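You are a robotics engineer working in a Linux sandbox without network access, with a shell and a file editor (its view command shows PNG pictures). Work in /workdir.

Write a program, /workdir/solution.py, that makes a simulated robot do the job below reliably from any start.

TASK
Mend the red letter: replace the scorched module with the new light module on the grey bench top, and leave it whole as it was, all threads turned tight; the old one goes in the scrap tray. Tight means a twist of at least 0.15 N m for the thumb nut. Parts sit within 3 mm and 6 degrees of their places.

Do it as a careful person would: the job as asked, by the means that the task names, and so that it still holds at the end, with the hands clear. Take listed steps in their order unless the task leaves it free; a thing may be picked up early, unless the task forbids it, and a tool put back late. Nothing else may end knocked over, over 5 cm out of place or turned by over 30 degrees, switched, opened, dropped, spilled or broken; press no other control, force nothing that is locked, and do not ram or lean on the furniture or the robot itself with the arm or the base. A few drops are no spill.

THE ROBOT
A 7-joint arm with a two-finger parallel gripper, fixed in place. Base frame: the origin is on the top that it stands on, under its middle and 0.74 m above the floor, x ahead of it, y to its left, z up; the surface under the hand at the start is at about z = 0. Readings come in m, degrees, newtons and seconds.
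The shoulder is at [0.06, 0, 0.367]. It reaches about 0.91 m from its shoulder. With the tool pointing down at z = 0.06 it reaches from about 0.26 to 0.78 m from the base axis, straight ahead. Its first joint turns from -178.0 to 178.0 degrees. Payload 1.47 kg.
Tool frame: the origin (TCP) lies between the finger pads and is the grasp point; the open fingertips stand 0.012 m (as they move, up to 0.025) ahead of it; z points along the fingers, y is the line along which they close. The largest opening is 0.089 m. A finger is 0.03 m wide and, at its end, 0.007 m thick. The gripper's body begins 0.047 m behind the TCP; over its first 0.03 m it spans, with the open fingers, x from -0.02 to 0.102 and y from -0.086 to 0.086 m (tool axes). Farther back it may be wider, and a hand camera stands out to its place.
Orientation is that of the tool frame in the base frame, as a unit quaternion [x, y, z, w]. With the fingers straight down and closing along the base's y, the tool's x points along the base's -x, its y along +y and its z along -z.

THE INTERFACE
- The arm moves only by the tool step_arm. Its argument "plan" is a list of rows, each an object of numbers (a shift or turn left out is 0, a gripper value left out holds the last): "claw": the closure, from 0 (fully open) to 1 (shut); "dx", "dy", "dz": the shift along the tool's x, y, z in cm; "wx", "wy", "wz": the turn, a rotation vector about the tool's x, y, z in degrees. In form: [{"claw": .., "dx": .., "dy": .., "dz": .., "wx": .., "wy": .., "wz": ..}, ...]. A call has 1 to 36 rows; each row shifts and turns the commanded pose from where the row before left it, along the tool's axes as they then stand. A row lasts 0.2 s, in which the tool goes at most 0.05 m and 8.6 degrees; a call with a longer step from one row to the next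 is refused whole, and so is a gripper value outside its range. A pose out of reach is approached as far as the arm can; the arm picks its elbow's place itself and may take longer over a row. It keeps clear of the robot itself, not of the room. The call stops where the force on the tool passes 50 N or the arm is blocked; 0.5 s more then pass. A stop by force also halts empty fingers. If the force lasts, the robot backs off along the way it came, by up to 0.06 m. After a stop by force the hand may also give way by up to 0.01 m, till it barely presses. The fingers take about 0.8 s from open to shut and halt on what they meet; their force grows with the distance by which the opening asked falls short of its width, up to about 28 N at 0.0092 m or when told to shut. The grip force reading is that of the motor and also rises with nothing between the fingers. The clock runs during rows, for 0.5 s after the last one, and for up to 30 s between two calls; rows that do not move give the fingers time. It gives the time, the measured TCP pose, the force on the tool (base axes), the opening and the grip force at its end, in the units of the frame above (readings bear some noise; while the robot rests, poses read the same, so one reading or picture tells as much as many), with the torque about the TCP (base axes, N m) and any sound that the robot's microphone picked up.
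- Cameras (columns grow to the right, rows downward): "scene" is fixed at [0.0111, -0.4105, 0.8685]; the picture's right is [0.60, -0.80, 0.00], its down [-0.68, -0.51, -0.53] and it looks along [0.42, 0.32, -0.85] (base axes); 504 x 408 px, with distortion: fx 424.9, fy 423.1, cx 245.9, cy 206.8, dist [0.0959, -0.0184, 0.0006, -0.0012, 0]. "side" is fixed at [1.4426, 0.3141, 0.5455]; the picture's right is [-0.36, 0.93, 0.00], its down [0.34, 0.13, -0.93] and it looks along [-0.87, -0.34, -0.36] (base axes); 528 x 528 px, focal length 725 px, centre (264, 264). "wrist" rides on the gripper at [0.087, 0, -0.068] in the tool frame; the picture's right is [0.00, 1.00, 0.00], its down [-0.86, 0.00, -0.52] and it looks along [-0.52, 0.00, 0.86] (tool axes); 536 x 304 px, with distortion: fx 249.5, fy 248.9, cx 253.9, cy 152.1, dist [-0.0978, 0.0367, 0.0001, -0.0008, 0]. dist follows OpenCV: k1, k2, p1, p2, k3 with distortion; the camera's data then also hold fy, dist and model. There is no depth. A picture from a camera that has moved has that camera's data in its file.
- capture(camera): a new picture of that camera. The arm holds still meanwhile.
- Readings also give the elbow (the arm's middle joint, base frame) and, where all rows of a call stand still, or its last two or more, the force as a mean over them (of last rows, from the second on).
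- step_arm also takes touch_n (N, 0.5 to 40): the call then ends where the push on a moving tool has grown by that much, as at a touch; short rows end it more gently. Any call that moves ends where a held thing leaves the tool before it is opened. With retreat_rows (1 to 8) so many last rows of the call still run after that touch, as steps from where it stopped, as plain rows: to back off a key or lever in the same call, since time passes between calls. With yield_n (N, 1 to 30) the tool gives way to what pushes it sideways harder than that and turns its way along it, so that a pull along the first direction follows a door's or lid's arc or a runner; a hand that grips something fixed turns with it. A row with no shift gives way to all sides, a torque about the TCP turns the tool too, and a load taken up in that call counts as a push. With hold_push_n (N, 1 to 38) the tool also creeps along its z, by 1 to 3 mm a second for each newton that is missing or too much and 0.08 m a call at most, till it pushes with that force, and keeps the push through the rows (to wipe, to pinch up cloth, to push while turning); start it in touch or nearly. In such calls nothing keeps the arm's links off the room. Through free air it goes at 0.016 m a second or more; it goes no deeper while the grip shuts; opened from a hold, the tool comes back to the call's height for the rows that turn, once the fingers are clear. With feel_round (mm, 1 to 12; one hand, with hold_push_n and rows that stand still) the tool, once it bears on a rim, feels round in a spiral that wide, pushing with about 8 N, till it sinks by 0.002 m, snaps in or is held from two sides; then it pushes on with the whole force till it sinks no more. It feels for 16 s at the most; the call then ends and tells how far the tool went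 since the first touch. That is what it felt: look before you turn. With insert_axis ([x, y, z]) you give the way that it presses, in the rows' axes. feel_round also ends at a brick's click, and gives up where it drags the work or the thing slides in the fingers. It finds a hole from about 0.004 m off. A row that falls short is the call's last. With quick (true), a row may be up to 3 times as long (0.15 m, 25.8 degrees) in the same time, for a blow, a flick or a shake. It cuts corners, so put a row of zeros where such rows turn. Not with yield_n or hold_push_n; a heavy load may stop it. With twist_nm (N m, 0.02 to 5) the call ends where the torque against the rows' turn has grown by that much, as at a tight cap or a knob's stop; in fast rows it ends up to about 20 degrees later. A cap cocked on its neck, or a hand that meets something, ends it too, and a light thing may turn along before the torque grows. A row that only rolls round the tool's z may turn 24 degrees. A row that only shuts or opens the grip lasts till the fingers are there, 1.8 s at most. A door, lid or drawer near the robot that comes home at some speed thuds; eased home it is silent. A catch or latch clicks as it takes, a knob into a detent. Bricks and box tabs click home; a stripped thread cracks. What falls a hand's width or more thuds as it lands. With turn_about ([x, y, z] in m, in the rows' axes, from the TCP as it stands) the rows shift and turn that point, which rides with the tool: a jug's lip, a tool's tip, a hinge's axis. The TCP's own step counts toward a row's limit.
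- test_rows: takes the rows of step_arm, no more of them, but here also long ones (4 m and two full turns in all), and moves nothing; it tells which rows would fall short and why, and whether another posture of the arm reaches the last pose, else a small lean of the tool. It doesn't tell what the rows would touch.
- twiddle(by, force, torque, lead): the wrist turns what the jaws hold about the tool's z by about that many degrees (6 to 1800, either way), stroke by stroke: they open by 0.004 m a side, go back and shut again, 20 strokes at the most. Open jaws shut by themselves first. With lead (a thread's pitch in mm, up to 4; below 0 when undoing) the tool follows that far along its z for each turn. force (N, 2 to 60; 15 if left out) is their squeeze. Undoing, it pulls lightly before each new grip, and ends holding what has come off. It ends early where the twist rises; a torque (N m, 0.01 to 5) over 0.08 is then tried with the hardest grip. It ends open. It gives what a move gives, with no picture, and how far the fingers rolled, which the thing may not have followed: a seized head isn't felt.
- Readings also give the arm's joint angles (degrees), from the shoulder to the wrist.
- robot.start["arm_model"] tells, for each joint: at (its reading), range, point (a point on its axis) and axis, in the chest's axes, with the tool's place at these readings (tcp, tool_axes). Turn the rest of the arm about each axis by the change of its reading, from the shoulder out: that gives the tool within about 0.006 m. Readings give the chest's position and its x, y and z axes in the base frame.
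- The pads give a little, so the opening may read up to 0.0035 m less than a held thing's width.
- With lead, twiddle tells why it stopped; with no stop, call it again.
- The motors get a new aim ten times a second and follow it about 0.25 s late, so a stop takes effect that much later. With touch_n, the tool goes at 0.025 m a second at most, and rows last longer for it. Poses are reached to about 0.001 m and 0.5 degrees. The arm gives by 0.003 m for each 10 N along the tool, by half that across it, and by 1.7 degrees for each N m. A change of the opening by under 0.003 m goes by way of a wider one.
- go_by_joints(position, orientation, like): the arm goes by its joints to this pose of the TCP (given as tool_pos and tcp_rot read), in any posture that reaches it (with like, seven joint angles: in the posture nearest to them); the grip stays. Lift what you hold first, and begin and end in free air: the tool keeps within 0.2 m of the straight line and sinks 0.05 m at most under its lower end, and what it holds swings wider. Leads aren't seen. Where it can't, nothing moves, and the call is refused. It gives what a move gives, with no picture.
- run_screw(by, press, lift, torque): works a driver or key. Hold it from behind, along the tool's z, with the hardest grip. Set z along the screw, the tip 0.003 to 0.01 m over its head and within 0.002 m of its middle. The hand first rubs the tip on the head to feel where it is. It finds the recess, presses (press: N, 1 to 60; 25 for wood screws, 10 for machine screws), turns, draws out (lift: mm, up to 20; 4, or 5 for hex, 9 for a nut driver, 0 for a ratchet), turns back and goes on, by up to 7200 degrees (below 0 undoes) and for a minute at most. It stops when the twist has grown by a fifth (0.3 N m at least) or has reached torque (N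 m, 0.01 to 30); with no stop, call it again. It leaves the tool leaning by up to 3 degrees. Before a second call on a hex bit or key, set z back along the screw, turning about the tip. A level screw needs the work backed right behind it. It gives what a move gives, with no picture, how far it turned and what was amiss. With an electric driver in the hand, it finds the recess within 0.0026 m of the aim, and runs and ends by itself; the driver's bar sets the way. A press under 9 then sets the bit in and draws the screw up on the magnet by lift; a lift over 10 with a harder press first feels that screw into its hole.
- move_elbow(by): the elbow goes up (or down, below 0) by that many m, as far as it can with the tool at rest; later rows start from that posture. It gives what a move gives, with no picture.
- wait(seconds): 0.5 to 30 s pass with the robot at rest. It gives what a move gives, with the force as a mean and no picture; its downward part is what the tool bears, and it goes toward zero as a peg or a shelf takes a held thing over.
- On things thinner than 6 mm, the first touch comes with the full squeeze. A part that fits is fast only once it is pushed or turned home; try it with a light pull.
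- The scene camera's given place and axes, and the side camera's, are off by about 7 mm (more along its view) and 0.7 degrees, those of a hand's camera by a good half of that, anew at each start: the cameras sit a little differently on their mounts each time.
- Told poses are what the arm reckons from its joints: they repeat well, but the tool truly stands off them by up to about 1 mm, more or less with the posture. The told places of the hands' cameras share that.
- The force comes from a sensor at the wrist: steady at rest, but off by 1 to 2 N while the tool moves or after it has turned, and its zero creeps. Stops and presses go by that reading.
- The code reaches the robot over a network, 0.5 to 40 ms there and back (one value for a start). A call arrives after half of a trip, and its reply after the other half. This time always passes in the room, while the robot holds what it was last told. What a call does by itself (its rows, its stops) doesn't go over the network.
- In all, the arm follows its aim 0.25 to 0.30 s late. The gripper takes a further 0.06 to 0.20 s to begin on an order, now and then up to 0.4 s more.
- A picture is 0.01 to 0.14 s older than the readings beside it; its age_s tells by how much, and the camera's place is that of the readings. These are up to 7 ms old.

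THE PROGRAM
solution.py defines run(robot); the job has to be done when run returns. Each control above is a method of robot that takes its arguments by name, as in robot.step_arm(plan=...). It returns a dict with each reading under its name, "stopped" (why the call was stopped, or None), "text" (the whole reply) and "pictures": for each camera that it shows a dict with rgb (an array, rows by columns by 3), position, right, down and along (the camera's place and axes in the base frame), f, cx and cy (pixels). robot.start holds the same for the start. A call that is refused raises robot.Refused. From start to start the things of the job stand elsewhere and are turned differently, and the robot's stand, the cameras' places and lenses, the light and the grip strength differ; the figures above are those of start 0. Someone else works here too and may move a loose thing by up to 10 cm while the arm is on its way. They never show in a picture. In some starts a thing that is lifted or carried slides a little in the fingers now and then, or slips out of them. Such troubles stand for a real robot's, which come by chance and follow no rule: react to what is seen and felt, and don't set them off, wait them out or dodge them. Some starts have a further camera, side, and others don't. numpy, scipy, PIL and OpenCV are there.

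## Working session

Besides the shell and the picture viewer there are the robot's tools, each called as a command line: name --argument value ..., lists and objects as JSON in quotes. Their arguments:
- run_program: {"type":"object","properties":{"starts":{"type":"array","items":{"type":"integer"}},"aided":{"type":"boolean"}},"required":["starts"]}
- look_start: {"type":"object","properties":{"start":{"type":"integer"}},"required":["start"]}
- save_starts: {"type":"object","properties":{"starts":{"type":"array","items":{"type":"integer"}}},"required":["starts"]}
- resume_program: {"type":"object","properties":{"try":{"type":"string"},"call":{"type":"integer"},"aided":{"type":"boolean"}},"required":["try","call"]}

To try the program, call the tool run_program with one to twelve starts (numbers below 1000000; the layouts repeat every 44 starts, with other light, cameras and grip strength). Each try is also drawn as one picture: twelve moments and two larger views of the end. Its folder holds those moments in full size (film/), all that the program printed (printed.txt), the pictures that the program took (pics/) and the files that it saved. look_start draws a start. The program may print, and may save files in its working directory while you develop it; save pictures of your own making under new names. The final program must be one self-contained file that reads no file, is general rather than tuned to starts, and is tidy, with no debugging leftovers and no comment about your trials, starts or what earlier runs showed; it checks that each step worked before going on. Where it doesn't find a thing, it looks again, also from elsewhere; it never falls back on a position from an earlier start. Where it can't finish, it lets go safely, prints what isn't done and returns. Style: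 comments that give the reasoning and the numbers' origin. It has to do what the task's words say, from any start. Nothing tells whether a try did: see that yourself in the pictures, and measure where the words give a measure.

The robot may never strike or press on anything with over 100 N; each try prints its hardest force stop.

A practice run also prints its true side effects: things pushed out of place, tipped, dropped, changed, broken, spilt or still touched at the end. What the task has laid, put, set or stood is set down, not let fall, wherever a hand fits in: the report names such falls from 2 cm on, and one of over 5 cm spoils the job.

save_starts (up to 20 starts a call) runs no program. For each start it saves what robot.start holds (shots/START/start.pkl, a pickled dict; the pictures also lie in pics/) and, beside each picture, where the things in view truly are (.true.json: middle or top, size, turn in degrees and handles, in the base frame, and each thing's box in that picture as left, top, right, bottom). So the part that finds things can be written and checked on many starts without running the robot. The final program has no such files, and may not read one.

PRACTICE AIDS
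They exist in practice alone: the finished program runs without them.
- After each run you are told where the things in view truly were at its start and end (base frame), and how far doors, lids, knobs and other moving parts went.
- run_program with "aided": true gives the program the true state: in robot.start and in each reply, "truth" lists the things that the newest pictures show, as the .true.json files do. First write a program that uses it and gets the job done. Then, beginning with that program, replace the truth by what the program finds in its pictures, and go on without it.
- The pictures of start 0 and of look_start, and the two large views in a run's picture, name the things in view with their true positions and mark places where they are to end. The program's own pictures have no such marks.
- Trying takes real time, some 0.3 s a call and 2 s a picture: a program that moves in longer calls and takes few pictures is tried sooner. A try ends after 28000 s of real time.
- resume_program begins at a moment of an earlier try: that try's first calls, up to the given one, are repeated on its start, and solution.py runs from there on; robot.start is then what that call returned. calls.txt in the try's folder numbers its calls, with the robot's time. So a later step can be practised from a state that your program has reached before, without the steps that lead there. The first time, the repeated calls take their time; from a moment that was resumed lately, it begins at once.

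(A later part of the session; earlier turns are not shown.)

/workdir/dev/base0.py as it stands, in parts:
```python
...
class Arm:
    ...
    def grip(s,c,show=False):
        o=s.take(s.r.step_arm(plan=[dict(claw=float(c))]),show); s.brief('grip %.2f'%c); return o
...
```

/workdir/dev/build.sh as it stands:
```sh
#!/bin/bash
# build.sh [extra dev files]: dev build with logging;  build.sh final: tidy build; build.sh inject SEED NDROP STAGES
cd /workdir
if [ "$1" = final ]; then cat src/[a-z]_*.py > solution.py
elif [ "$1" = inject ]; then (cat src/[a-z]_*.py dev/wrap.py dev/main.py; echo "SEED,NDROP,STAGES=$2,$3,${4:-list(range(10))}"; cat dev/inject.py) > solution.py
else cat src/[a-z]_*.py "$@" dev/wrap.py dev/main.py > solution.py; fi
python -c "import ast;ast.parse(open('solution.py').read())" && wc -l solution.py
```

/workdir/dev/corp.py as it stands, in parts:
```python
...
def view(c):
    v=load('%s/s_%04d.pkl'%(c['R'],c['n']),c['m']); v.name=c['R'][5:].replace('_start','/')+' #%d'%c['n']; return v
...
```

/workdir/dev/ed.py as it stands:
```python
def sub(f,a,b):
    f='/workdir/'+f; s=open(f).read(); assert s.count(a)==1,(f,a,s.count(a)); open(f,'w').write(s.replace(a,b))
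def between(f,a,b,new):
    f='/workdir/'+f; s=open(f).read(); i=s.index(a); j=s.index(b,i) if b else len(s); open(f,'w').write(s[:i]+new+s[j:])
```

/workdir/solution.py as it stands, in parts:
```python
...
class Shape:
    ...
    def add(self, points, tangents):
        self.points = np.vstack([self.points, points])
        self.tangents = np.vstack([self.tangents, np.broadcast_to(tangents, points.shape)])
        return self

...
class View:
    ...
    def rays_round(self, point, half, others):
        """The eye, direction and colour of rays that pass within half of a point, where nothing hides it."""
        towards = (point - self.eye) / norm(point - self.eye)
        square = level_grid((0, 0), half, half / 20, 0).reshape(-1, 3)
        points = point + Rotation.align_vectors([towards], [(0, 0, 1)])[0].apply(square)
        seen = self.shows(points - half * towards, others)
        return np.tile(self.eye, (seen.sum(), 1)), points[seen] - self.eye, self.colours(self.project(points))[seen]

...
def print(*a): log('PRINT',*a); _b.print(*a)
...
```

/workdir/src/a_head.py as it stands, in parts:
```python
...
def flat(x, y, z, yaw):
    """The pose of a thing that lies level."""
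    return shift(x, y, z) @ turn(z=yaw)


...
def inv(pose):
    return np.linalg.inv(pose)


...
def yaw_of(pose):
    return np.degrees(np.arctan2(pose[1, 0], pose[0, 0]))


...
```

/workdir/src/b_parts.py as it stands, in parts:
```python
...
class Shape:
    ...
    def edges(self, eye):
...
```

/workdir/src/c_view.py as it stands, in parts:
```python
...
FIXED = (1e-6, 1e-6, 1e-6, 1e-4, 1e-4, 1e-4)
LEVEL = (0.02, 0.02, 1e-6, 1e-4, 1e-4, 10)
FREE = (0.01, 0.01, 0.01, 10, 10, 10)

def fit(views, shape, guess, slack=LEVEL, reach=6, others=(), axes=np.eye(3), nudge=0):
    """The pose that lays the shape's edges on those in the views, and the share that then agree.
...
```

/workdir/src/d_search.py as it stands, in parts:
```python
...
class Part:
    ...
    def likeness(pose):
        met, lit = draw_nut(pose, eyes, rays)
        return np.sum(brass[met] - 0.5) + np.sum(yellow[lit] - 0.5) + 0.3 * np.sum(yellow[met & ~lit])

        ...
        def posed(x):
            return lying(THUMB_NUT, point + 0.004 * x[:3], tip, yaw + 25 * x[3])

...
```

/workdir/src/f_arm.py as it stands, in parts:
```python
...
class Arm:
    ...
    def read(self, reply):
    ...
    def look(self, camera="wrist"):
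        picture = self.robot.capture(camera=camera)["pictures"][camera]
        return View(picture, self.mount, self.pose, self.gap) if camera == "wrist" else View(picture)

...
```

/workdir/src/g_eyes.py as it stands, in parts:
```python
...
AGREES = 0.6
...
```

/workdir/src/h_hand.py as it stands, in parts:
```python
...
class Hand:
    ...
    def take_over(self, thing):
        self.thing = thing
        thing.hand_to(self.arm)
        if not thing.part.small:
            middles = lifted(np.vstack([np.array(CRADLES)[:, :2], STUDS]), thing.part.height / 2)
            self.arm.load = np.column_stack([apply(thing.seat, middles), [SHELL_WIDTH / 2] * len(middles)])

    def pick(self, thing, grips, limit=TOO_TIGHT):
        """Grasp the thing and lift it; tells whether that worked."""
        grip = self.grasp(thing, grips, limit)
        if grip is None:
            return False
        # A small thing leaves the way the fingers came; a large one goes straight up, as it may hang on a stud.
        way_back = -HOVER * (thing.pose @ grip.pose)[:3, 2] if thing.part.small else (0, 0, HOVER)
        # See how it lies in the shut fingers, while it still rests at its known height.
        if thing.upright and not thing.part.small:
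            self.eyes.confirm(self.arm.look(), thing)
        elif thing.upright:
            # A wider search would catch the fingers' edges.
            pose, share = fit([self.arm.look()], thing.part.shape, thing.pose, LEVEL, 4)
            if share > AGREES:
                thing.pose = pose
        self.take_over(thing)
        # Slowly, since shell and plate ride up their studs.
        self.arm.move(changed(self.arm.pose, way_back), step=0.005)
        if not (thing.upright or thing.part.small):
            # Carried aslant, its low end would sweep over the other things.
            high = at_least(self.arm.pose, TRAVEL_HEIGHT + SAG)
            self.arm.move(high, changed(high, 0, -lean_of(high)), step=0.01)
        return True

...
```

```bash
cd /workdir && cat > /tmp/e.py <<'EOF'
exec(open('/workdir/dev/ed.py').read())
between('src/h_hand.py',"            # A wider search would catch the fingers' edges.","        self.take_over(thing)\n        # Slowly",'''            # The fingers have turned it their own way. A wider search would catch their edges.
            squared = flat(*thing.pose[:3, 3], yaw_of(self.arm.pose @ inv(grip.pose)))
            pose, share = fit([self.arm.look()], thing.part.shape, squared, UNTURNED, 4)
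            thing.pose = pose if share > AGREES else squared
''')
sub('src/c_view.py',"LEVEL = (0.02, 0.02, 1e-6, 1e-4, 1e-4, 10)\n","UNTURNED = (0.02, 0.02, 1e-6, 1e-4, 1e-4, 1e-4)\nLEVEL = (0.02, 0.02, 1e-6, 1e-4, 1e-4, 10)\n")
EOF
python /tmp/e.py; awk 'length>120{print FILENAME":"FNR": "$0}' src/*.py; sed -n 1,95p src/c_view.py
```

```text
src/d_search.py:193:         pose = posed(optimize.minimize(lambda x: -likeness(posed(x)), np.zeros(4), (), "Nelder-Mead", options=options).x)
src/d_search.py:205:     eyes, rays, colours = (np.vstack(parts) for parts in zip(*(view.rays_round(point, 0.024, solids) for view in views)))
# ---------------------------------------------------------------- measuring in pictures

class View:
    """A picture with its camera; a wrist picture also knows the tool and the fingers."""

    def __init__(self, picture, mount=np.eye(4), tool=None, gap=0.0):
        self.rgb = np.asarray(picture["rgb"], np.float32)
        self.smooth = cv2.GaussianBlur(self.rgb, (0, 0), 0.6)
        self.told = shift(*picture["position"])
        axes = np.column_stack([picture["right"], picture["down"], picture["along"]])
        self.told[:3, :3] = Rotation.from_matrix(axes).as_matrix()
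        self.pose = self.told @ mount
        self.focal = np.array([picture["f"], picture.get("fy", picture["f"])])
        # The told centre counts from the picture's corner, OpenCV from the first pixel's middle.
        self.centre = np.array([picture["cx"], picture["cy"]]) - 0.5
        self.dist = np.asarray(picture.get("dist", np.zeros(5)), float)
        self.tool = tool
        self.robot_parts = [(STAND, np.eye(4))] + ([] if tool is None else [(finger_shape(gap), tool)])

    @property
    def eye(self):
        return self.pose[:3, 3]

    def project(self, points):
        local = (np.asarray(points, float) - self.eye) @ self.pose[:3, :3]
        depth = np.maximum(local[..., 2], 1e-4)
        # Far outside the picture the lens polynomial would fold points back into it.
        x, y = np.clip(local[..., 0] / depth, -1.5, 1.5), np.clip(local[..., 1] / depth, -1.5, 1.5)
        k1, k2, p1, p2, k3 = self.dist
        r = x * x + y * y
        gain = 1 + r * (k1 + r * (k2 + r * k3))
        bent = np.stack([x * gain + 2 * p1 * x * y + p2 * (r + 2 * x * x),
                         y * gain + 2 * p2 * x * y + p1 * (r + 2 * y * y)], -1)
        return bent * self.focal + self.centre

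    def shows(self, points, others=()):
        pixels = self.project(points)
        size = np.array(self.rgb.shape[1::-1])
        seen = ((pixels > 3) & (pixels < size - 4)).all(-1)
        for shape, pose in [*self.robot_parts, *others]:
            seen[seen] = ~shape.hides(pose, self.eye, points[seen], 0.0012)
        return seen

    def colours(self, pixels):
        grid = pixels.reshape(len(pixels), -1, 2).astype(np.float32)
        found = cv2.remap(self.smooth, grid, None, cv2.INTER_CUBIC, borderMode=cv2.BORDER_REPLICATE)
        return found.reshape(*pixels.shape[:-1], 3)

    def rays_round(self, point, half, others):
        """The eye, direction and colour of rays that pass within half of a point, where nothing hides it."""
        towards = (point - self.eye) / norm(point - self.eye)
        square = level_grid((0, 0), half, half / 20, 0).reshape(-1, 3)
        points = point + Rotation.align_vectors([towards], [(0, 0, 1)])[0].apply(square)
        seen = self.shows(points - half * towards, others)
        return np.tile(self.eye, (seen.sum(), 1)), points[seen] - self.eye, self.colours(self.project(points))[seen]

    def match(self, shape, pose, reach, others=()):
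        """Look for the picture's edge across each visible edge point, up to reach pixels off.

        Gives the points, how many pixels each moves across its edge per m along the base
        axes, and the distance to the picture's edge in pixels (nan where there is none).
        """
        points, tangents = shape.edges(apply(inv(pose), self.eye))
        points, tangents = apply(pose, points), tangents @ pose[:3, :3].T
        seen = self.shows(points, others) & ~shape.hides(pose, self.eye, points, -0.00002)
        points, tangents = points[seen], tangents[seen]
        if not len(points):
            return points, points, np.zeros(0)
        pixels = self.project(points)
        slopes = np.stack([(self.project(points + 1e-5 * axis) - pixels) / 1e-5 for axis in np.eye(3)], -1)
        along = np.einsum("nij,nj->ni", slopes, tangents)
        along /= norm(along)[:, None] + 1e-9
        across = along[:, ::-1] * (1, -1)
        steps = np.arange(-reach - 1, reach + 1.1, 0.5)
        line = pixels[:, None] + steps[:, None] * across[:, None]
        profile = np.mean([self.colours(line + side * along[:, None]) for side in (-1, 0, 1)], axis=0)
        strength = norm(profile[:, 2:] - profile[:, :-2])
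        before, here, after = strength[:, :-2], strength[:, 1:-1], strength[:, 2:]
        steps = steps[2:-2]
        # Grain makes slopes of about 2 grey levels a pixel. Of the steeper ones a near one is
        # preferred, since a part's own edge may run beside a stronger one.
        peaks = (here >= before) & (here > after) & (here > 4)
        merit = peaks * np.sqrt(here) * np.exp(-1.5 * (steps / reach) ** 2)
        best = np.arange(len(points)), merit.argmax(1)
        bend = np.minimum(before[best] - 2 * here[best] + after[best], -1e-6)
        misses = steps[best[1]] + 0.25 * (before[best] - after[best]) / bend
        misses[merit[best] == 0] = np.nan
        return points, np.einsum("ni,nij->nj", across, slopes), misses


def weighted(rows, misses, reach):
    """Rows and right sides for least squares, with stray edges weighted down (Cauchy)."""
    found = ~np.isnan(misses)
    weights = 1 / np.sqrt(1 + (misses[found] / (0.25 * reach)) ** 2)
    return rows[found] * weights[:, None], misses[found] * weights
```

```bash
cd /workdir && cat src/e_body.py src/e_room.py
```

```text
# ---------------------------------------------------------------- the arm's geometry

SHOULDER = np.array([0.06, 0.0, 0.367])
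# How far the wrist is behind the TCP.
WRIST = 0.245
# The robot's own stand, measured in pictures: the plate under the arm, and the mast on it.
STAND_LOW, STAND_TOP = 0.06, 0.10
STAND = Shape(1).solid(rectangle((-0.14, 0.14), (-0.135, 0.215)), STAND_LOW, STAND_TOP)
MAST, MAST_RADIUS = np.array([-0.095, 0.17]), 0.03
# The arm keeps further off the foot of its column than off the rest.
PEDESTAL_RADIUS, COLUMN_RADIUS, FOOT_RADIUS, FOOT_TOP = 0.115, 0.063, 0.08, 0.15
# The links as balls, sized to where the arm stops itself: the joint that carries the ball,
# its place from that joint with the arm stretched upright, and its radius.
SHOULDER_BALLS = np.array([(1, 0, 0.085, 0, 0.051), (1, 0, 0.075, 0.09, 0.058)])
ARM_BALLS = np.array([(3, 0, -0.025, 0, 0.075),                                 # elbow
                      (4, 0, 0, -0.2, 0.045), (4, 0, 0, -0.11, 0.052),          # forearm
                      (4, 0, -0.065, -0.07, 0.038), (4, 0, -0.087, 0, 0.036),   # its bow
                      (5, 0, 0, 0, 0.045), (5, -0.037, -0.04, 0, 0.038)])       # wrist
# The arm may swing its elbow otherwise than foreseen, which changes all joints but the fourth.
JOINT_MARGINS = np.array([10, 10, 10, 3, 10, 10, 10])
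# Strains up to the first figure leave ample room; beyond the second a move isn't made.
EASY, TOO_TIGHT = 1.0, 9.0
# Joint angles to begin a search from, for a tool straight ahead. Close to the stand only those with
# a rolled forearm reach, as that sets the wrist beside the tool instead of behind it.
# The last is for a tool that leans away from the stand.
POSTURES = np.array([(-swing, 5, swing, 150, roll, 25, 0) for swing, roll in (
    (0, 0), (25, 15), (50, 40), (20, 60), (40, 85), (10, 100), (25, 125), (10, -40), (10, -80), (10, -120))]
    + [(-114, 57, 81, 171, -93, 56, 0), (-65, 34, 83, 173, 94, -34, 0), (-45, 9, 66, 170, 128, -10, 0),
       (-58, 45, 45, 150, -48, 57, 0)], float)


def hand_balls(gap):
    """The hand as balls: x, y, z in the tool's frame, and radius."""
    finger, hinge, knuckle = gap / 2 + 0.010, gap / 2 + 0.028, 0.037 + gap / 3
    return np.array([
        (0, gap / 2, 0.010, 0.016), (0, -gap / 2, 0.010, 0.016),        # fingertips
        (0, finger, -0.015, 0.018), (0, -finger, -0.015, 0.018),
        (0, hinge, -0.030, 0.022), (0, -hinge, -0.030, 0.022),
        (0, knuckle, -0.055, 0.020), (0, -knuckle, -0.055, 0.020),
        (0, 0.020, -0.100, 0.038), (0, -0.020, -0.100, 0.038),          # housing
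        (0, 0, -0.170, 0.042), (0, 0, -WRIST, 0.045),                   # flange and wrist
        (0.088, 0, -0.080, 0.027), (-0.040, 0, -0.100, 0.027)])         # camera, and the box opposite


def bearing(point):
    """Distance and direction of a point from the arm's first axis."""
    x, y = point[:2] - SHOULDER[:2]
    return np.hypot(x, y), np.degrees(np.arctan2(y, x))


def stand_distance(points):
    """How far points are from the robot's fixed parts."""
    ground, z = points[..., :2], points[..., 2]
    off_axis = norm(ground - SHOULDER[:2])
    return np.min([STAND.distance(np.eye(4), points), norm(ground - MAST) - MAST_RADIUS,
                   np.maximum(norm(ground) - PEDESTAL_RADIUS, z - STAND_LOW),
                   np.hypot(np.maximum(off_axis - FOOT_RADIUS, 0), np.maximum(z - FOOT_TOP, 0)),
                   np.hypot(off_axis, np.maximum(z - SHOULDER[2], 0)) - COLUMN_RADIUS], axis=0)


def carried(frames, points):
    """Each point moved by its own frame."""
    return (frames[..., :3, :3] @ points[..., None])[..., 0] + frames[..., :3, 3]


def crowding(margin, wanted):
    """A cost that is 0 with the wanted margin and 10 with none left."""
    return 10 * np.maximum(1 - margin / wanted, 0) ** 2


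class Body:
    """Kinematics for many postures at once, from the model that the robot gives."""

    def __init__(self, start):
        model = start["arm_model"]
        chest = shift(*start["chest position"])
        chest[:3, :3] = np.transpose(start["chest axes"])
        self.limits, self.points = np.array(model["range"]), apply(chest, model["point"])
        self.axes = np.array(model["axis"]) @ chest[:3, :3].T
        self.axes /= norm(self.axes)[:, None]
        tool = shift(*model["tcp"])
        tool[:3, :3] = Rotation.from_matrix(np.transpose(model["tool_axes"])).as_matrix()
        # Restate the model for all joints at 0.
        frames = self.frames(-np.array([model["at"]]))
        self.tool = frames[0, -1] @ chest @ tool
        (self.points,), (self.axes,) = self.lines(frames)

    def frames(self, joints):
        """How each link has moved from where it is with all joints at 0."""
        frames = [np.eye(4)]
        for point, axis, angle in zip(self.points, self.axes, np.radians(joints).T[..., None, None]):
            twist = np.zeros((4, 4))
            twist[:3, :3], twist[:3, 3] = np.cross(np.eye(3), axis), np.cross(point, axis)
            frames.append(frames[-1] @ (np.eye(4) + np.sin(angle) * twist + (1 - np.cos(angle)) * (twist @ twist)))
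        return np.stack(frames[1:], 1)

    def lines(self, frames):
        """Each joint's point and axis."""
        return carried(frames, self.points), (frames[..., :3, :3] @ self.axes[..., None])[..., 0]

    def tools(self, frames):
        return frames[:, -1] @ self.tool

    def joint_effects(self, frames):
        """How each joint moves the tool; a turn counts as a shift on a lever of 0.3 m."""
        points, axes = self.lines(frames)
        return np.concatenate([np.cross(axes, self.tools(frames)[:, None, :3, 3] - points), 0.3 * axes], -1)

    def middles(self, frames, balls):
        links = np.int32(balls[:, 0])
        return carried(frames[:, links], self.points[links] + balls[:, 1:4])

    def follow(self, joints, goals, stride=8):
        """Bring each posture to its goal by the least joint motion, as the arm does in rows.

        No joint turns by more than the stride at a time. Also gives how far each falls short.
        """
        joints, short = np.array(joints), np.full(len(goals), np.inf)
        for _ in range(14):
            moving = np.flatnonzero(short > 0.0003)
            if not len(moving):
                break
            frames = self.frames(joints[moving])
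            tools, aims = self.tools(frames), goals[moving]
            turns = Rotation.from_matrix(aims[:, :3, :3] @ tools[:, :3, :3].transpose(0, 2, 1)).as_rotvec()
            error = np.hstack([aims[:, :3, 3] - tools[:, :3, 3], 0.3 * turns])
            columns = self.joint_effects(frames)
            square = columns.transpose(0, 2, 1) @ columns + 2e-5 * np.eye(6)
            step = np.degrees(columns @ np.linalg.solve(square, error[..., None]))[..., 0]
            joints[moving] += step / np.maximum(1, np.abs(step).max(1, keepdims=True) / stride)
            short[moving] = norm(error)
        return joints, short

    def postures(self, goals):
        """For each goal a spread of postures, with the elbow swung and the forearm rolled either way."""
        kinds = np.vstack([POSTURES, POSTURES * (-1, 1, -1, 1, -1, 1, 1)])
        goals, joints = np.repeat(goals, len(kinds), axis=0), np.tile(kinds, (len(goals), 1))
        joints[:, 0] += [bearing(goal[:3, 3])[1] for goal in goals]
        joints[:, 6] = [yaw_of(tool) - yaw_of(goal) for tool, goal in zip(self.tools(self.frames(joints)), goals)]
        joints, _ = self.follow(joints, goals, 30)
        joints[:, 6] = wrap(joints[:, 6])
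        return joints.reshape(-1, len(kinds), 7)

    def strain(self, joints, hand, room, by_rows=True):
        """How near each posture comes to a joint's end, to the robot itself or to things in the room."""
        frames = self.frames(joints)
        middles = np.hstack([carried(self.tools(frames)[:, None], hand[:, :3]), self.middles(frames, ARM_BALLS)])
        radii = np.append(hand[:, 3], ARM_BALLS[:, 4])
        shoulder = norm(middles[:, :, None] - self.middles(frames, SHOULDER_BALLS)[:, None]) - SHOULDER_BALLS[:, 4]
        itself = np.minimum(stand_distance(middles), shoulder.min(-1))
        spare = (np.minimum(joints - self.limits[:, 0], self.limits[:, 1] - joints) / JOINT_MARGINS).min(1)
        # With upper arm and forearm both upright, the tool can't be leant sideways: a singular posture.
        effects = self.joint_effects(frames)
        weakest = np.sqrt(np.abs(np.linalg.eigvalsh(effects.transpose(0, 2, 1) @ effects)[:, 0]))
        elbow_height = middles[:, len(hand), 2]
        return np.max([crowding(spare, 1), by_rows * crowding(weakest, 0.04), crowding((itself - radii).min(1), 0.02),
                       crowding((room(middles) - radii).min(1) + 0.005, 0.03), crowding(elbow_height - 0.3, 0.22)], 0)

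    def trace(self, joints, paths, hand, room):
        """Follow the paths from one posture, or each from its own.

        Gives their worst strains, their mean strains (with a fine for being too tight), and the last postures.
        """
        worst, mean = np.zeros(len(paths)), np.zeros(len(paths))
        joints, lengths = np.broadcast_to(joints, (len(paths), 7)).copy(), np.array([len(path) for path in paths])
        for k in range(lengths.max()):
            alive = np.flatnonzero((k < lengths) & (worst < 30))
            if len(alive):
                joints[alive], error = self.follow(joints[alive], np.array([paths[i][k] for i in alive]))
                strain = self.strain(joints[alive], hand, room) + 100 * (error > 0.002)
                worst[alive] = np.maximum(worst[alive], strain)
                mean[alive] += strain / lengths[alive]
        return worst, mean + 100 * (worst >= TOO_TIGHT), joints


# ---------------------------------------------------------------- the bench

def plain_patches(view):
    """Number the patches of a picture that are grey and have no edge in them; the rest is 0."""
    logs = np.log(cv2.GaussianBlur(view.rgb, (0, 0), 1.0) + 10)
    slopes = [cv2.Sobel(logs.mean(-1), -1, *order) / 8 for order in ((1, 0), (0, 1))]
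    # Shadows change by under 2 % a pixel, the edge of the leaflet's paper by 5 % or more.
    plain = (np.hypot(*slopes) < 0.022) & (np.ptp(logs, axis=-1) < 0.35)
    plain = cv2.morphologyEx(np.uint8(plain), cv2.MORPH_OPEN, disc(3))
    return cv2.connectedComponents(plain, connectivity=4)[1]


def disc(radius):
    return cv2.getStructuringElement(cv2.MORPH_ELLIPSE, (2 * int(radius) + 1,) * 2)


class Walls:
    """The corner in which the bench stands. Its walls are too plain to be told from the bench's top in
    a picture; they run 0.38 behind the letter's middle and 0.6 to its right, and leave the stand room."""

    def __init__(self, letter):
        self.into_corner = inv(at_height(letter, 0))
        self.corner = np.maximum((0.6, 0.38), apply(self.into_corner, SHOULDER)[:2] + 0.24)

    def distance(self, points):
        return (self.corner - apply(self.into_corner, points)[..., :2]).min(-1)


class Bench:
    """A map round the letter: where the bench is bare, and where tall things may stand."""

    HALF, CELL = 0.7, 0.005
    # The one tall thing is the leaflet, which leans away along the letter's stem at this slope.
    TALL, SLOPE = 0.27, np.radians(62)

    def __init__(self, views, letter, walls):
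        self.letter, self.points = letter, level_grid(letter[:3, 3], self.HALF, self.CELL, 0)
        beside = PLAQUE.distance(letter, self.points)
        bare = np.zeros(beside.shape, bool)
        for view in views:
            # The bench is that plain patch which borders on the plaque.
            seen = view.shows(self.points, [(SHELL, raised(letter, PLAQUE_TOP)), (PLAQUE, letter)])
            columns, rows = np.int32(view.project(self.points[seen]) + 0.5).T
            patches = plain_patches(view)[rows, columns]
            border = patches[(beside[seen] > 0.01) & (beside[seen] < 0.025)]
            bare[seen] |= np.isin(patches, [k for k in np.unique(border) if k and np.mean(border == k) > 0.12])
        under_stand = STAND.distance(shift(z=-STAND_LOW), self.points)
        self.elbow_room = self.depth(bare & (under_stand > 0) & (walls.distance(self.points) > 0))
        # The letter and the stand are known; gaps no wider than the tray hide only low things.
        low = np.uint8(bare | (beside < 0.015) | (under_stand < 0.06))
        low = cv2.morphologyEx(low, cv2.MORPH_CLOSE, disc(0.07 / self.CELL)) > 0
        self.inside_tall = self.depth(~low) - self.depth(low)

    def depth(self, region):
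        return cv2.distanceTransform(np.uint8(region), cv2.DIST_L2, 5) * self.CELL

    def at(self, chart, points):
        cells = np.int32((points[..., :2] - self.points[0, 0, :2]) / self.CELL + 0.5).clip(0, len(chart) - 1)
        return chart[cells[..., 1], cells[..., 0]]

    def distance(self, points):
        """About how far points are from the tall things."""
        z, stem = points[..., 2], self.letter[:3, 1]
        lean = np.maximum(z, 0) / np.tan(self.SLOPE)
        feet = points - np.clip((points - self.letter[:3, 3]) @ stem, -lean, lean)[..., None] * stem
        return np.maximum(-self.at(self.inside_tall, feet) * np.sin(self.SLOPE), z - self.TALL)
```

```bash
cd /workdir && cat > /tmp/e.py <<'EOF'
exec(open('/workdir/dev/ed.py').read())
sub('src/d_search.py','''        pose = posed(optimize.minimize(lambda x: -likeness(posed(x)), np.zeros(4), (), "Nelder-Mead", options=options).x)
''','''        found = optimize.minimize(lambda x: -likeness(posed(x)), np.zeros(4), method="Nelder-Mead", options=options)
        pose = posed(found.x)
''')
sub('src/d_search.py','''    eyes, rays, colours = (np.vstack(parts) for parts in zip(*(view.rays_round(point, 0.024, solids) for view in views)))
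''','''    eyes, rays, colours = map(np.vstack, zip(*(view.rays_round(point, 0.024, solids) for view in views)))
''')
EOF
python /tmp/e.py; dev/build.sh final; cat > dev/unused.py <<'EOF'
import ast,collections,re
s=open('/workdir/solution.py').read(); t=ast.parse(s)
use=collections.Counter(); defs=set()
for n in ast.walk(t):
    if isinstance(n,ast.Name): (use.update([n.id]) if isinstance(n.ctx,ast.Load) else defs.add(n.id))
    elif isinstance(n,ast.Attribute): (use.update([n.attr]) if isinstance(n.ctx,ast.Load) else defs.add(n.attr))
    elif isinstance(n,(ast.FunctionDef,ast.ClassDef)): defs.add(n.name)
    elif isinstance(n,ast.alias): defs.add((n.asname or n.name))
    elif isinstance(n,ast.arg): defs.add(n.arg)
print('unused',[d for d in defs if not use[d]])
import builtins
print('undefined',{n.id for n in ast.walk(t) if isinstance(n,ast.Name) and n.id not in defs and not hasattr(builtins,n.id)})
for f in ast.walk(t):
    if isinstance(f,ast.FunctionDef):
        loads={n.id for n in ast.walk(f) if isinstance(n,ast.Name) and isinstance(n.ctx,ast.Load)}
        st={n.id for n in ast.walk(f) if isinstance(n,ast.Name) and not isinstance(n.ctx,ast.Load)}|{a.arg for a in f.args.args}
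        if st-loads-{'_','self'}: print(f.name,st-loads-{'_','self'})
print('long',[i+1 for i,l in enumerate(s.split('\n')) if len(l)>120],'blank3',len(re.findall(r'\n\n\n\n',s)))
EOF
python dev/unused.py; grep -n -i "start\b\|trial\|debug\|earlier\|open(" solution.py | cut -c1-140; dev/build.sh
```

```text
2185 solution.py
unused ['__init__', 'run', '_']
undefined {'trouble', 'further'}
long [] blank3 0
646:    start, way = apply(inv(pose), eyes) - THUMB_NUT.middle, rays @ pose[:3, :3] + 1e-12
647:    a, b, c = np.sum(way[:, :2] ** 2, 1), np.sum(start[:, :2] * way[:, :2], 1), np.sum(start[:, :2] ** 2, 1)
650:    side, end = -b / a - across, -start[:, 2] / way[:, 2] - along
652:    normals = np.where((side > end)[:, None], (start + side[:, None] * way) * (1, 1, 0) / radius, (0, 0, 1))
774:    def __init__(self, start):
775:        model = start["arm_model"]
776:        chest = shift(*start["chest position"])
777:        chest[:3, :3] = np.transpose(start["chest axes"])
1038:        self.robot, self.body, self.room = robot, Body(robot.start), room
1043:        self.read(robot.start)
1349:        self.fixed = [camera for camera in arm.robot.start["pictures"] if camera != "wrist"]
1378:        """Places that may be the letter: from the start's pictures, then from further round the robot."""
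1379:        views = [View(picture) for picture in self.arm.robot.start["pictures"].values()]
2270 solution.py
```

run_program --starts '[400,401,402,405,406,409,410,412,413,415,418,424]'

```text
start 400: the program ran to its end; ended at 1005 s after 587 calls; force stops 0; side effects: none; picture: runs/033_start400/film.png
truly, at the start (base frame, m): light module middle [0.018, -0.304, 0.008], turned 167.0 degrees; letter shell middle [0.256, -0.215, 0.03], turned 180.0 degrees; thumb nut middle [0.304, -0.297, 0.057], turned 180.0 degrees; thumb nut middle [0.202, -0.141, 0.057], turned 180.0 degrees; scrap tray top [0.513, -0.236, 0.004], turned 165.0 degrees; leaflet middle [0.283, -0.487, 0.133], turned -180.0 degrees; letter plaque middle [0.257, -0.215, 0.03], turned 180.0 degrees
truly, at the end (base frame, m): light module middle [0.304, -0.195, 0.021], turned -90.0 degrees; letter shell middle [0.255, -0.213, 0.03], turned 180.0 degrees; thumb nut middle [0.304, -0.295, 0.057], turned 75.0 degrees; thumb nut middle [0.202, -0.139, 0.057], turned 39.0 degrees; scorched module middle [0.514, -0.236, 0.012], turned -136.0 degrees; scrap tray top [0.513, -0.236, 0.004], turned 165.0 degrees; letter plaque middle [0.257, -0.213, 0.03], turned -180.0 degrees; leaflet middle [0.283, -0.487, 0.133], turned -180.0 degrees; scrap tray middle [0.513, -0.236, 0.013], turned 165.0 degrees
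The letter is mended.

start 401: the program ran to its end; ended at 893 s after 508 calls; force stops 0; side effects: none; picture: runs/033_start401/film.png
truly, at the start (base frame, m): light module middle [-0.008, -0.287, 0.008], turned 179.0 degrees; letter shell middle [0.206, -0.265, 0.03], turned -180.0 degrees; thumb nut middle [0.254, -0.347, 0.057], turned 180.0 degrees; thumb nut middle [0.152, -0.191, 0.057], turned 180.0 degrees; scrap tray top [0.491, -0.133, 0.004], turned 147.0 degrees; leaflet middle [0.173, -0.527, 0.133], turned 178.0 degrees; letter plaque middle [0.208, -0.265, 0.03], turned -180.0 degrees; scrap tray middle [0.491, -0.133, 0.013], turned 147.0 degrees
truly, at the end (base frame, m): light module middle [0.253, -0.247, 0.021], turned -90.0 degrees; letter shell middle [0.206, -0.265, 0.03], turned -180.0 degrees; thumb nut middle [0.253, -0.346, 0.057], turned 58.0 degrees; thumb nut middle [0.152, -0.19, 0.057], turned -5.0 degrees; scorched module middle [0.489, -0.131, 0.012], turned -122.0 degrees; scrap tray top [0.491, -0.133, 0.004], turned 147.0 degrees; letter plaque middle [0.207, -0.264, 0.03], turned 180.0 degrees; leaflet middle [0.173, -0.527, 0.133], turned 178.0 degrees; scrap tray middle [0.491, -0.133, 0.013], turned 147.0 degrees
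The letter is mended.

start 402: the program ran to its end; ended at 975 s after 543 calls; force stops 0; side effects: none; picture: runs/033_start402/film.png
truly, at the start (base frame, m): light module middle [0.062, -0.262, 0.008], turned 119.0 degrees; letter shell middle [0.256, -0.215, 0.03], turned -180.0 degrees; thumb nut middle [0.304, -0.297, 0.057], turned 180.0 degrees; thumb nut middle [0.202, -0.141, 0.057], turned 180.0 degrees; scrap tray top [0.554, -0.182, 0.004], turned 166.0 degrees; leaflet middle [0.289, -0.464, 0.133], turned -177.0 degrees; letter plaque middle [0.258, -0.215, 0.03], turned -180.0 degrees
truly, at the end (base frame, m): light module middle [0.303, -0.198, 0.021], turned 89.0 degrees; letter shell middle [0.254, -0.215, 0.03], turned 179.0 degrees; thumb nut middle [0.301, -0.297, 0.057], turned 78.0 degrees; thumb nut middle [0.202, -0.139, 0.057], turned -136.0 degrees; scorched module middle [0.554, -0.183, 0.012], turned -134.0 degrees; scrap tray top [0.554, -0.182, 0.004], turned 166.0 degrees; letter plaque middle [0.256, -0.214, 0.03], turned 179.0 degrees; leaflet middle [0.289, -0.464, 0.133], turned -177.0 degrees; scrap tray middle [0.554, -0.182, 0.013], turned 166.0 degrees
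The letter is mended.

start 405: the program ran to its end; ended at 1232 s after 974 calls; force stops 0; side effects: none; picture: runs/033_start405/film.png
truly, at the start (base frame, m): light module middle [0.293, 0.139, 0.008], turned -155.0 degrees; letter shell middle [0.315, 0.356, 0.03], turned -90.0 degrees; thumb nut middle [0.397, 0.404, 0.057], turned -90.0 degrees; thumb nut middle [0.241, 0.302, 0.057], turned -90.0 degrees; scrap tray top [0.292, 0.606, 0.004], turned -112.0 degrees; letter plaque middle [0.315, 0.358, 0.03], turned -90.0 degrees; scrap tray middle [0.292, 0.606, 0.013], turned -112.0 degrees; leaflet middle [0.574, 0.29, 0.133], turned -92.0 degrees
truly, at the end (base frame, m): light module middle [0.298, 0.401, 0.021], turned 179.0 degrees; letter shell middle [0.316, 0.352, 0.03], turned -91.0 degrees; thumb nut middle [0.399, 0.4, 0.057], turned 169.0 degrees; thumb nut middle [0.242, 0.3, 0.057], turned 165.0 degrees; scorched module middle [0.296, 0.604, 0.012], turned 8.0 degrees; scrap tray top [0.292, 0.606, 0.004], turned -112.0 degrees; letter plaque middle [0.316, 0.355, 0.03], turned -91.0 degrees; leaflet middle [0.574, 0.29, 0.133], turned -92.0 degrees; scrap tray middle [0.292, 0.606, 0.013], turned -112.0 degrees
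The letter is mended.

start 406: the program ran to its end; ended at 748 s after 426 calls; force stops 0; side effects: none; picture: runs/033_start406/film.png
truly, at the start (base frame, m): light module middle [0.001, -0.393, 0.008], turned 91.0 degrees; letter shell middle [0.206, -0.315, 0.03], turned 180.0 degrees; thumb nut middle [0.254, -0.397, 0.057], turned 180.0 degrees; thumb nut middle [0.152, -0.241, 0.057], turned 180.0 degrees; scrap tray top [0.472, -0.15, 0.004], turned 177.0 degrees; leaflet middle [0.178, -0.567, 0.133], turned 177.0 degrees; letter plaque middle [0.207, -0.315, 0.03], turned 180.0 degrees; scrap tray middle [0.472, -0.15, 0.013], turned 177.0 degrees
truly, at the end (base frame, m): light module middle [0.253, -0.299, 0.021], turned -90.0 degrees; letter shell middle [0.205, -0.316, 0.03], turned 180.0 degrees; thumb nut middle [0.252, -0.398, 0.057], turned 75.0 degrees; thumb nut middle [0.151, -0.242, 0.057], turned 75.0 degrees; scorched module middle [0.471, -0.149, 0.012], turned -123.0 degrees; scrap tray top [0.472, -0.15, 0.004], turned 177.0 degrees; letter plaque middle [0.206, -0.316, 0.03], turned 180.0 degrees; leaflet middle [0.178, -0.567, 0.133], turned 177.0 degrees; scrap tray middle [0.472, -0.15, 0.013], turned 177.0 degrees
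The letter is mended.

start 409: the program ran to its end; ended at 833 s after 456 calls; force stops 0; side effects: none; picture: runs/033_start409/film.png
truly, at the start (base frame, m): light module middle [0.118, -0.265, 0.008], turned -50.0 degrees; letter shell middle [0.306, -0.215, 0.03], turned -180.0 degrees; thumb nut middle [0.354, -0.297, 0.057], turned 180.0 degrees; thumb nut middle [0.252, -0.141, 0.057], turned 180.0 degrees; scrap tray top [0.617, -0.302, 0.004], turned 157.0 degrees; letter plaque middle [0.308, -0.215, 0.03], turned -180.0 degrees; scrap tray middle [0.617, -0.302, 0.013], turned 157.0 degrees
truly, at the end (base frame, m): light module middle [0.352, -0.198, 0.021], turned 91.0 degrees; letter shell middle [0.304, -0.217, 0.03], turned -180.0 degrees; thumb nut middle [0.352, -0.298, 0.057], turned 43.0 degrees; thumb nut middle [0.249, -0.142, 0.057], turned -89.0 degrees; scorched module middle [0.616, -0.302, 0.012], turned -53.0 degrees; scrap tray top [0.617, -0.302, 0.004], turned 157.0 degrees; letter plaque middle [0.305, -0.216, 0.03], turned -180.0 degrees; leaflet middle [0.425, -0.488, 0.133], turned -179.0 degrees; scrap tray middle [0.617, -0.302, 0.013], turned 157.0 degrees
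The letter is mended.

start 410: the program ran to its end; ended at 714 s after 397 calls; force stops 0; side effects: none; picture: runs/033_start410/film.png
truly, at the start (base frame, m): light module middle [0.055, -0.315, 0.008], turned -174.0 degrees; letter shell middle [0.306, -0.315, 0.03], turned -180.0 degrees; thumb nut middle [0.354, -0.397, 0.057], turned 180.0 degrees; thumb nut middle [0.252, -0.241, 0.057], turned 180.0 degrees; scrap tray top [0.578, -0.348, 0.004], turned 152.0 degrees; letter plaque middle [0.308, -0.315, 0.03], turned -180.0 degrees; scrap tray middle [0.578, -0.348, 0.013], turned 152.0 degrees; leaflet middle [0.405, -0.558, 0.133], turned 179.0 degrees
truly, at the end (base frame, m): light module middle [0.352, -0.297, 0.021], turned -90.0 degrees; letter shell middle [0.306, -0.315, 0.03], turned -180.0 degrees; thumb nut middle [0.353, -0.397, 0.057], turned 63.0 degrees; thumb nut middle [0.25, -0.241, 0.057], turned 18.0 degrees; scorched module middle [0.58, -0.348, 0.012], turned -148.0 degrees; scrap tray top [0.578, -0.348, 0.004], turned 152.0 degrees; letter plaque middle [0.306, -0.315, 0.03], turned -180.0 degrees; leaflet middle [0.405, -0.558, 0.133], turned 179.0 degrees; scrap tray middle [0.578, -0.348, 0.013], turned 152.0 degrees
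The letter is mended.

start 412: the program ran to its end; ended at 769 s after 427 calls; force stops 0; side effects: none; picture: runs/033_start412/film.png
truly, at the start (base frame, m): light module middle [0.142, -0.29, 0.008], turned 37.0 degrees; letter shell middle [0.306, -0.265, 0.03], turned -180.0 degrees; thumb nut middle [0.354, -0.347, 0.057], turned 180.0 degrees; thumb nut middle [0.252, -0.191, 0.057], turned 180.0 degrees; scrap tray top [0.654, -0.119, 0.004], turned -143.0 degrees; scrap tray middle [0.654, -0.119, 0.013], turned -143.0 degrees
truly, at the end (base frame, m): light module middle [0.353, -0.249, 0.021], turned 90.0 degrees; letter shell middle [0.306, -0.268, 0.03], turned -180.0 degrees; thumb nut middle [0.355, -0.349, 0.057], turned 76.0 degrees; thumb nut middle [0.252, -0.194, 0.057], turned -43.0 degrees; scorched module middle [0.654, -0.118, 0.012], turned -172.0 degrees; scrap tray top [0.654, -0.119, 0.004], turned -143.0 degrees; letter plaque middle [0.308, -0.268, 0.03], turned -180.0 degrees; leaflet middle [0.394, -0.522, 0.133], turned 177.0 degrees; scrap tray middle [0.654, -0.119, 0.013], turned -143.0 degrees
The letter is mended.

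start 413: the program ran to its end; ended at 1017 s after 583 calls; force stops 0; side effects: none; picture: runs/033_start413/film.png
truly, at the start (base frame, m): light module middle [0.054, -0.282, 0.008], turned -138.0 degrees; letter shell middle [0.206, -0.265, 0.03], turned -180.0 degrees; thumb nut middle [0.254, -0.347, 0.057], turned 180.0 degrees; thumb nut middle [0.152, -0.191, 0.057], turned 180.0 degrees; scrap tray top [0.488, -0.339, 0.004], turned 167.0 degrees; leaflet middle [0.111, -0.524, 0.133], turned 175.0 degrees; letter plaque middle [0.208, -0.265, 0.03], turned -180.0 degrees
truly, at the end (base frame, m): light module middle [0.254, -0.245, 0.021], turned -90.0 degrees; letter shell middle [0.206, -0.263, 0.03], turned 180.0 degrees; thumb nut middle [0.254, -0.344, 0.057], turned -102.0 degrees; thumb nut middle [0.152, -0.188, 0.057], turned -29.0 degrees; scorched module middle [0.488, -0.339, 0.012], turned -133.0 degrees; scrap tray top [0.488, -0.339, 0.004], turned 167.0 degrees; letter plaque middle [0.207, -0.262, 0.03], turned -180.0 degrees; leaflet middle [0.111, -0.524, 0.133], turned 175.0 degrees; scrap tray middle [0.488, -0.339, 0.013], turned 167.0 degrees
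The letter is mended.

start 415: the program ran to its end; ended at 769 s after 433 calls; force stops 0; side effects: none; picture: runs/033_start415/film.png
truly, at the start (base frame, m): light module middle [-0.012, -0.158, 0.008], turned 169.0 degrees; letter shell middle [0.206, -0.315, 0.03], turned -180.0 degrees; thumb nut middle [0.254, -0.397, 0.057], turned 180.0 degrees; thumb nut middle [0.152, -0.241, 0.057], turned 180.0 degrees; scrap tray top [0.435, -0.325, 0.004], turned 156.0 degrees; leaflet middle [0.195, -0.596, 0.133], turned 179.0 degrees; letter plaque middle [0.208, -0.315, 0.03], turned -180.0 degrees
truly, at the end (base frame, m): light module middle [0.253, -0.297, 0.021], turned 90.0 degrees; letter shell middle [0.204, -0.314, 0.03], turned 180.0 degrees; thumb nut middle [0.252, -0.396, 0.057], turned 75.0 degrees; thumb nut middle [0.15, -0.241, 0.057], turned 120.0 degrees; scorched module middle [0.435, -0.324, 0.012], turned -113.0 degrees; scrap tray top [0.435, -0.325, 0.004], turned 156.0 degrees; letter plaque middle [0.206, -0.315, 0.03], turned -180.0 degrees; scrap tray middle [0.435, -0.325, 0.013], turned 156.0 degrees; leaflet middle [0.195, -0.596, 0.133], turned 179.0 degrees
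The letter is mended.

start 418: the program ran to its end; ended at 72 s after 53 calls; force stops 0; side effects: none; picture: runs/033_start418/film.png
truly, at the start (base frame, m): light module middle [0.089, -0.243, 0.008], turned -25.0 degrees; letter shell middle [0.256, -0.165, 0.03], turned 180.0 degrees; thumb nut middle [0.304, -0.247, 0.057], turned 180.0 degrees; thumb nut middle [0.202, -0.091, 0.057], turned 180.0 degrees; scrap tray top [0.508, -0.138, 0.004], turned -173.0 degrees; leaflet middle [0.235, -0.425, 0.133], turned -179.0 degrees; letter plaque middle [0.257, -0.165, 0.03], turned 180.0 degrees; scrap tray middle [0.508, -0.138, 0.013], turned -173.0 degrees
truly, at the end (base frame, m): light module middle [0.089, -0.243, 0.008], turned -25.0 degrees; letter shell middle [0.256, -0.165, 0.03], turned 180.0 degrees; thumb nut middle [0.304, -0.247, 0.057], turned 180.0 degrees; thumb nut middle [0.202, -0.091, 0.057], turned 180.0 degrees; scrap tray top [0.508, -0.138, 0.004], turned -173.0 degrees; letter plaque middle [0.257, -0.165, 0.03], turned 180.0 degrees; leaflet middle [0.235, -0.425, 0.133], turned -179.0 degrees; scrap tray middle [0.508, -0.138, 0.013], turned -173.0 degrees
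Stopped, because the red letter wasn't found. Not done: find the letter; take off the first thumb nut; take off the second thumb nut; take off the shell; take off the reflector plate; put the scorched module in the scrap tray; fit the new module; put back the reflector plate; put back the shell; screw the first thumb nut tight; screw the second thumb nut tight; check the finished letter.

start 424: the program ran to its end; ended at 671 s after 342 calls; force stops 0; side effects: none; picture: runs/033_start424/film.png
truly, at the start (base frame, m): light module middle [0.014, -0.212, 0.008], turned -85.0 degrees; letter shell middle [0.256, -0.115, 0.03], turned 180.0 degrees; thumb nut middle [0.304, -0.197, 0.057], turned 180.0 degrees; thumb nut middle [0.202, -0.041, 0.057], turned 180.0 degrees; scrap tray top [0.629, -0.023, 0.004], turned 171.0 degrees; scrap tray middle [0.629, -0.023, 0.013], turned 171.0 degrees; letter plaque middle [0.257, -0.115, 0.03], turned 180.0 degrees
truly, at the end (base frame, m): light module middle [0.304, -0.153, 0.021], turned -90.0 degrees; light module middle [-0.062, -0.223, 0.008], turned -85.0 degrees; light module middle [0.3, -0.041, 0.021], turned 180.0 degrees; light module middle [0.245, -0.04, 0.021], turned 180.0 degrees; reflector plate middle [0.421, 0.138, 0.042], turned 75.0 degrees; letter shell middle [0.455, 0.105, 0.02], turned -120.0 degrees; thumb nut middle [0.231, -0.214, 0.017], turned 92.0 degrees; thumb nut middle [0.191, -0.139, 0.017], turned -32.0 degrees; scorched module middle [0.626, -0.021, 0.012], turned 171.0 degrees; scrap tray top [0.629, -0.023, 0.004], turned 171.0 degrees; letter plaque middle [0.257, -0.114, 0.03], turned 180.0 degrees; leaflet middle [0.226, -0.361, 0.133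], turned 178.0 degrees
Stopped, because the arm has no room for the move. Not done: fit the new module; put back the reflector plate; put back the shell; screw the first thumb nut tight; screw the second thumb nut tight; check the finished letter.
```

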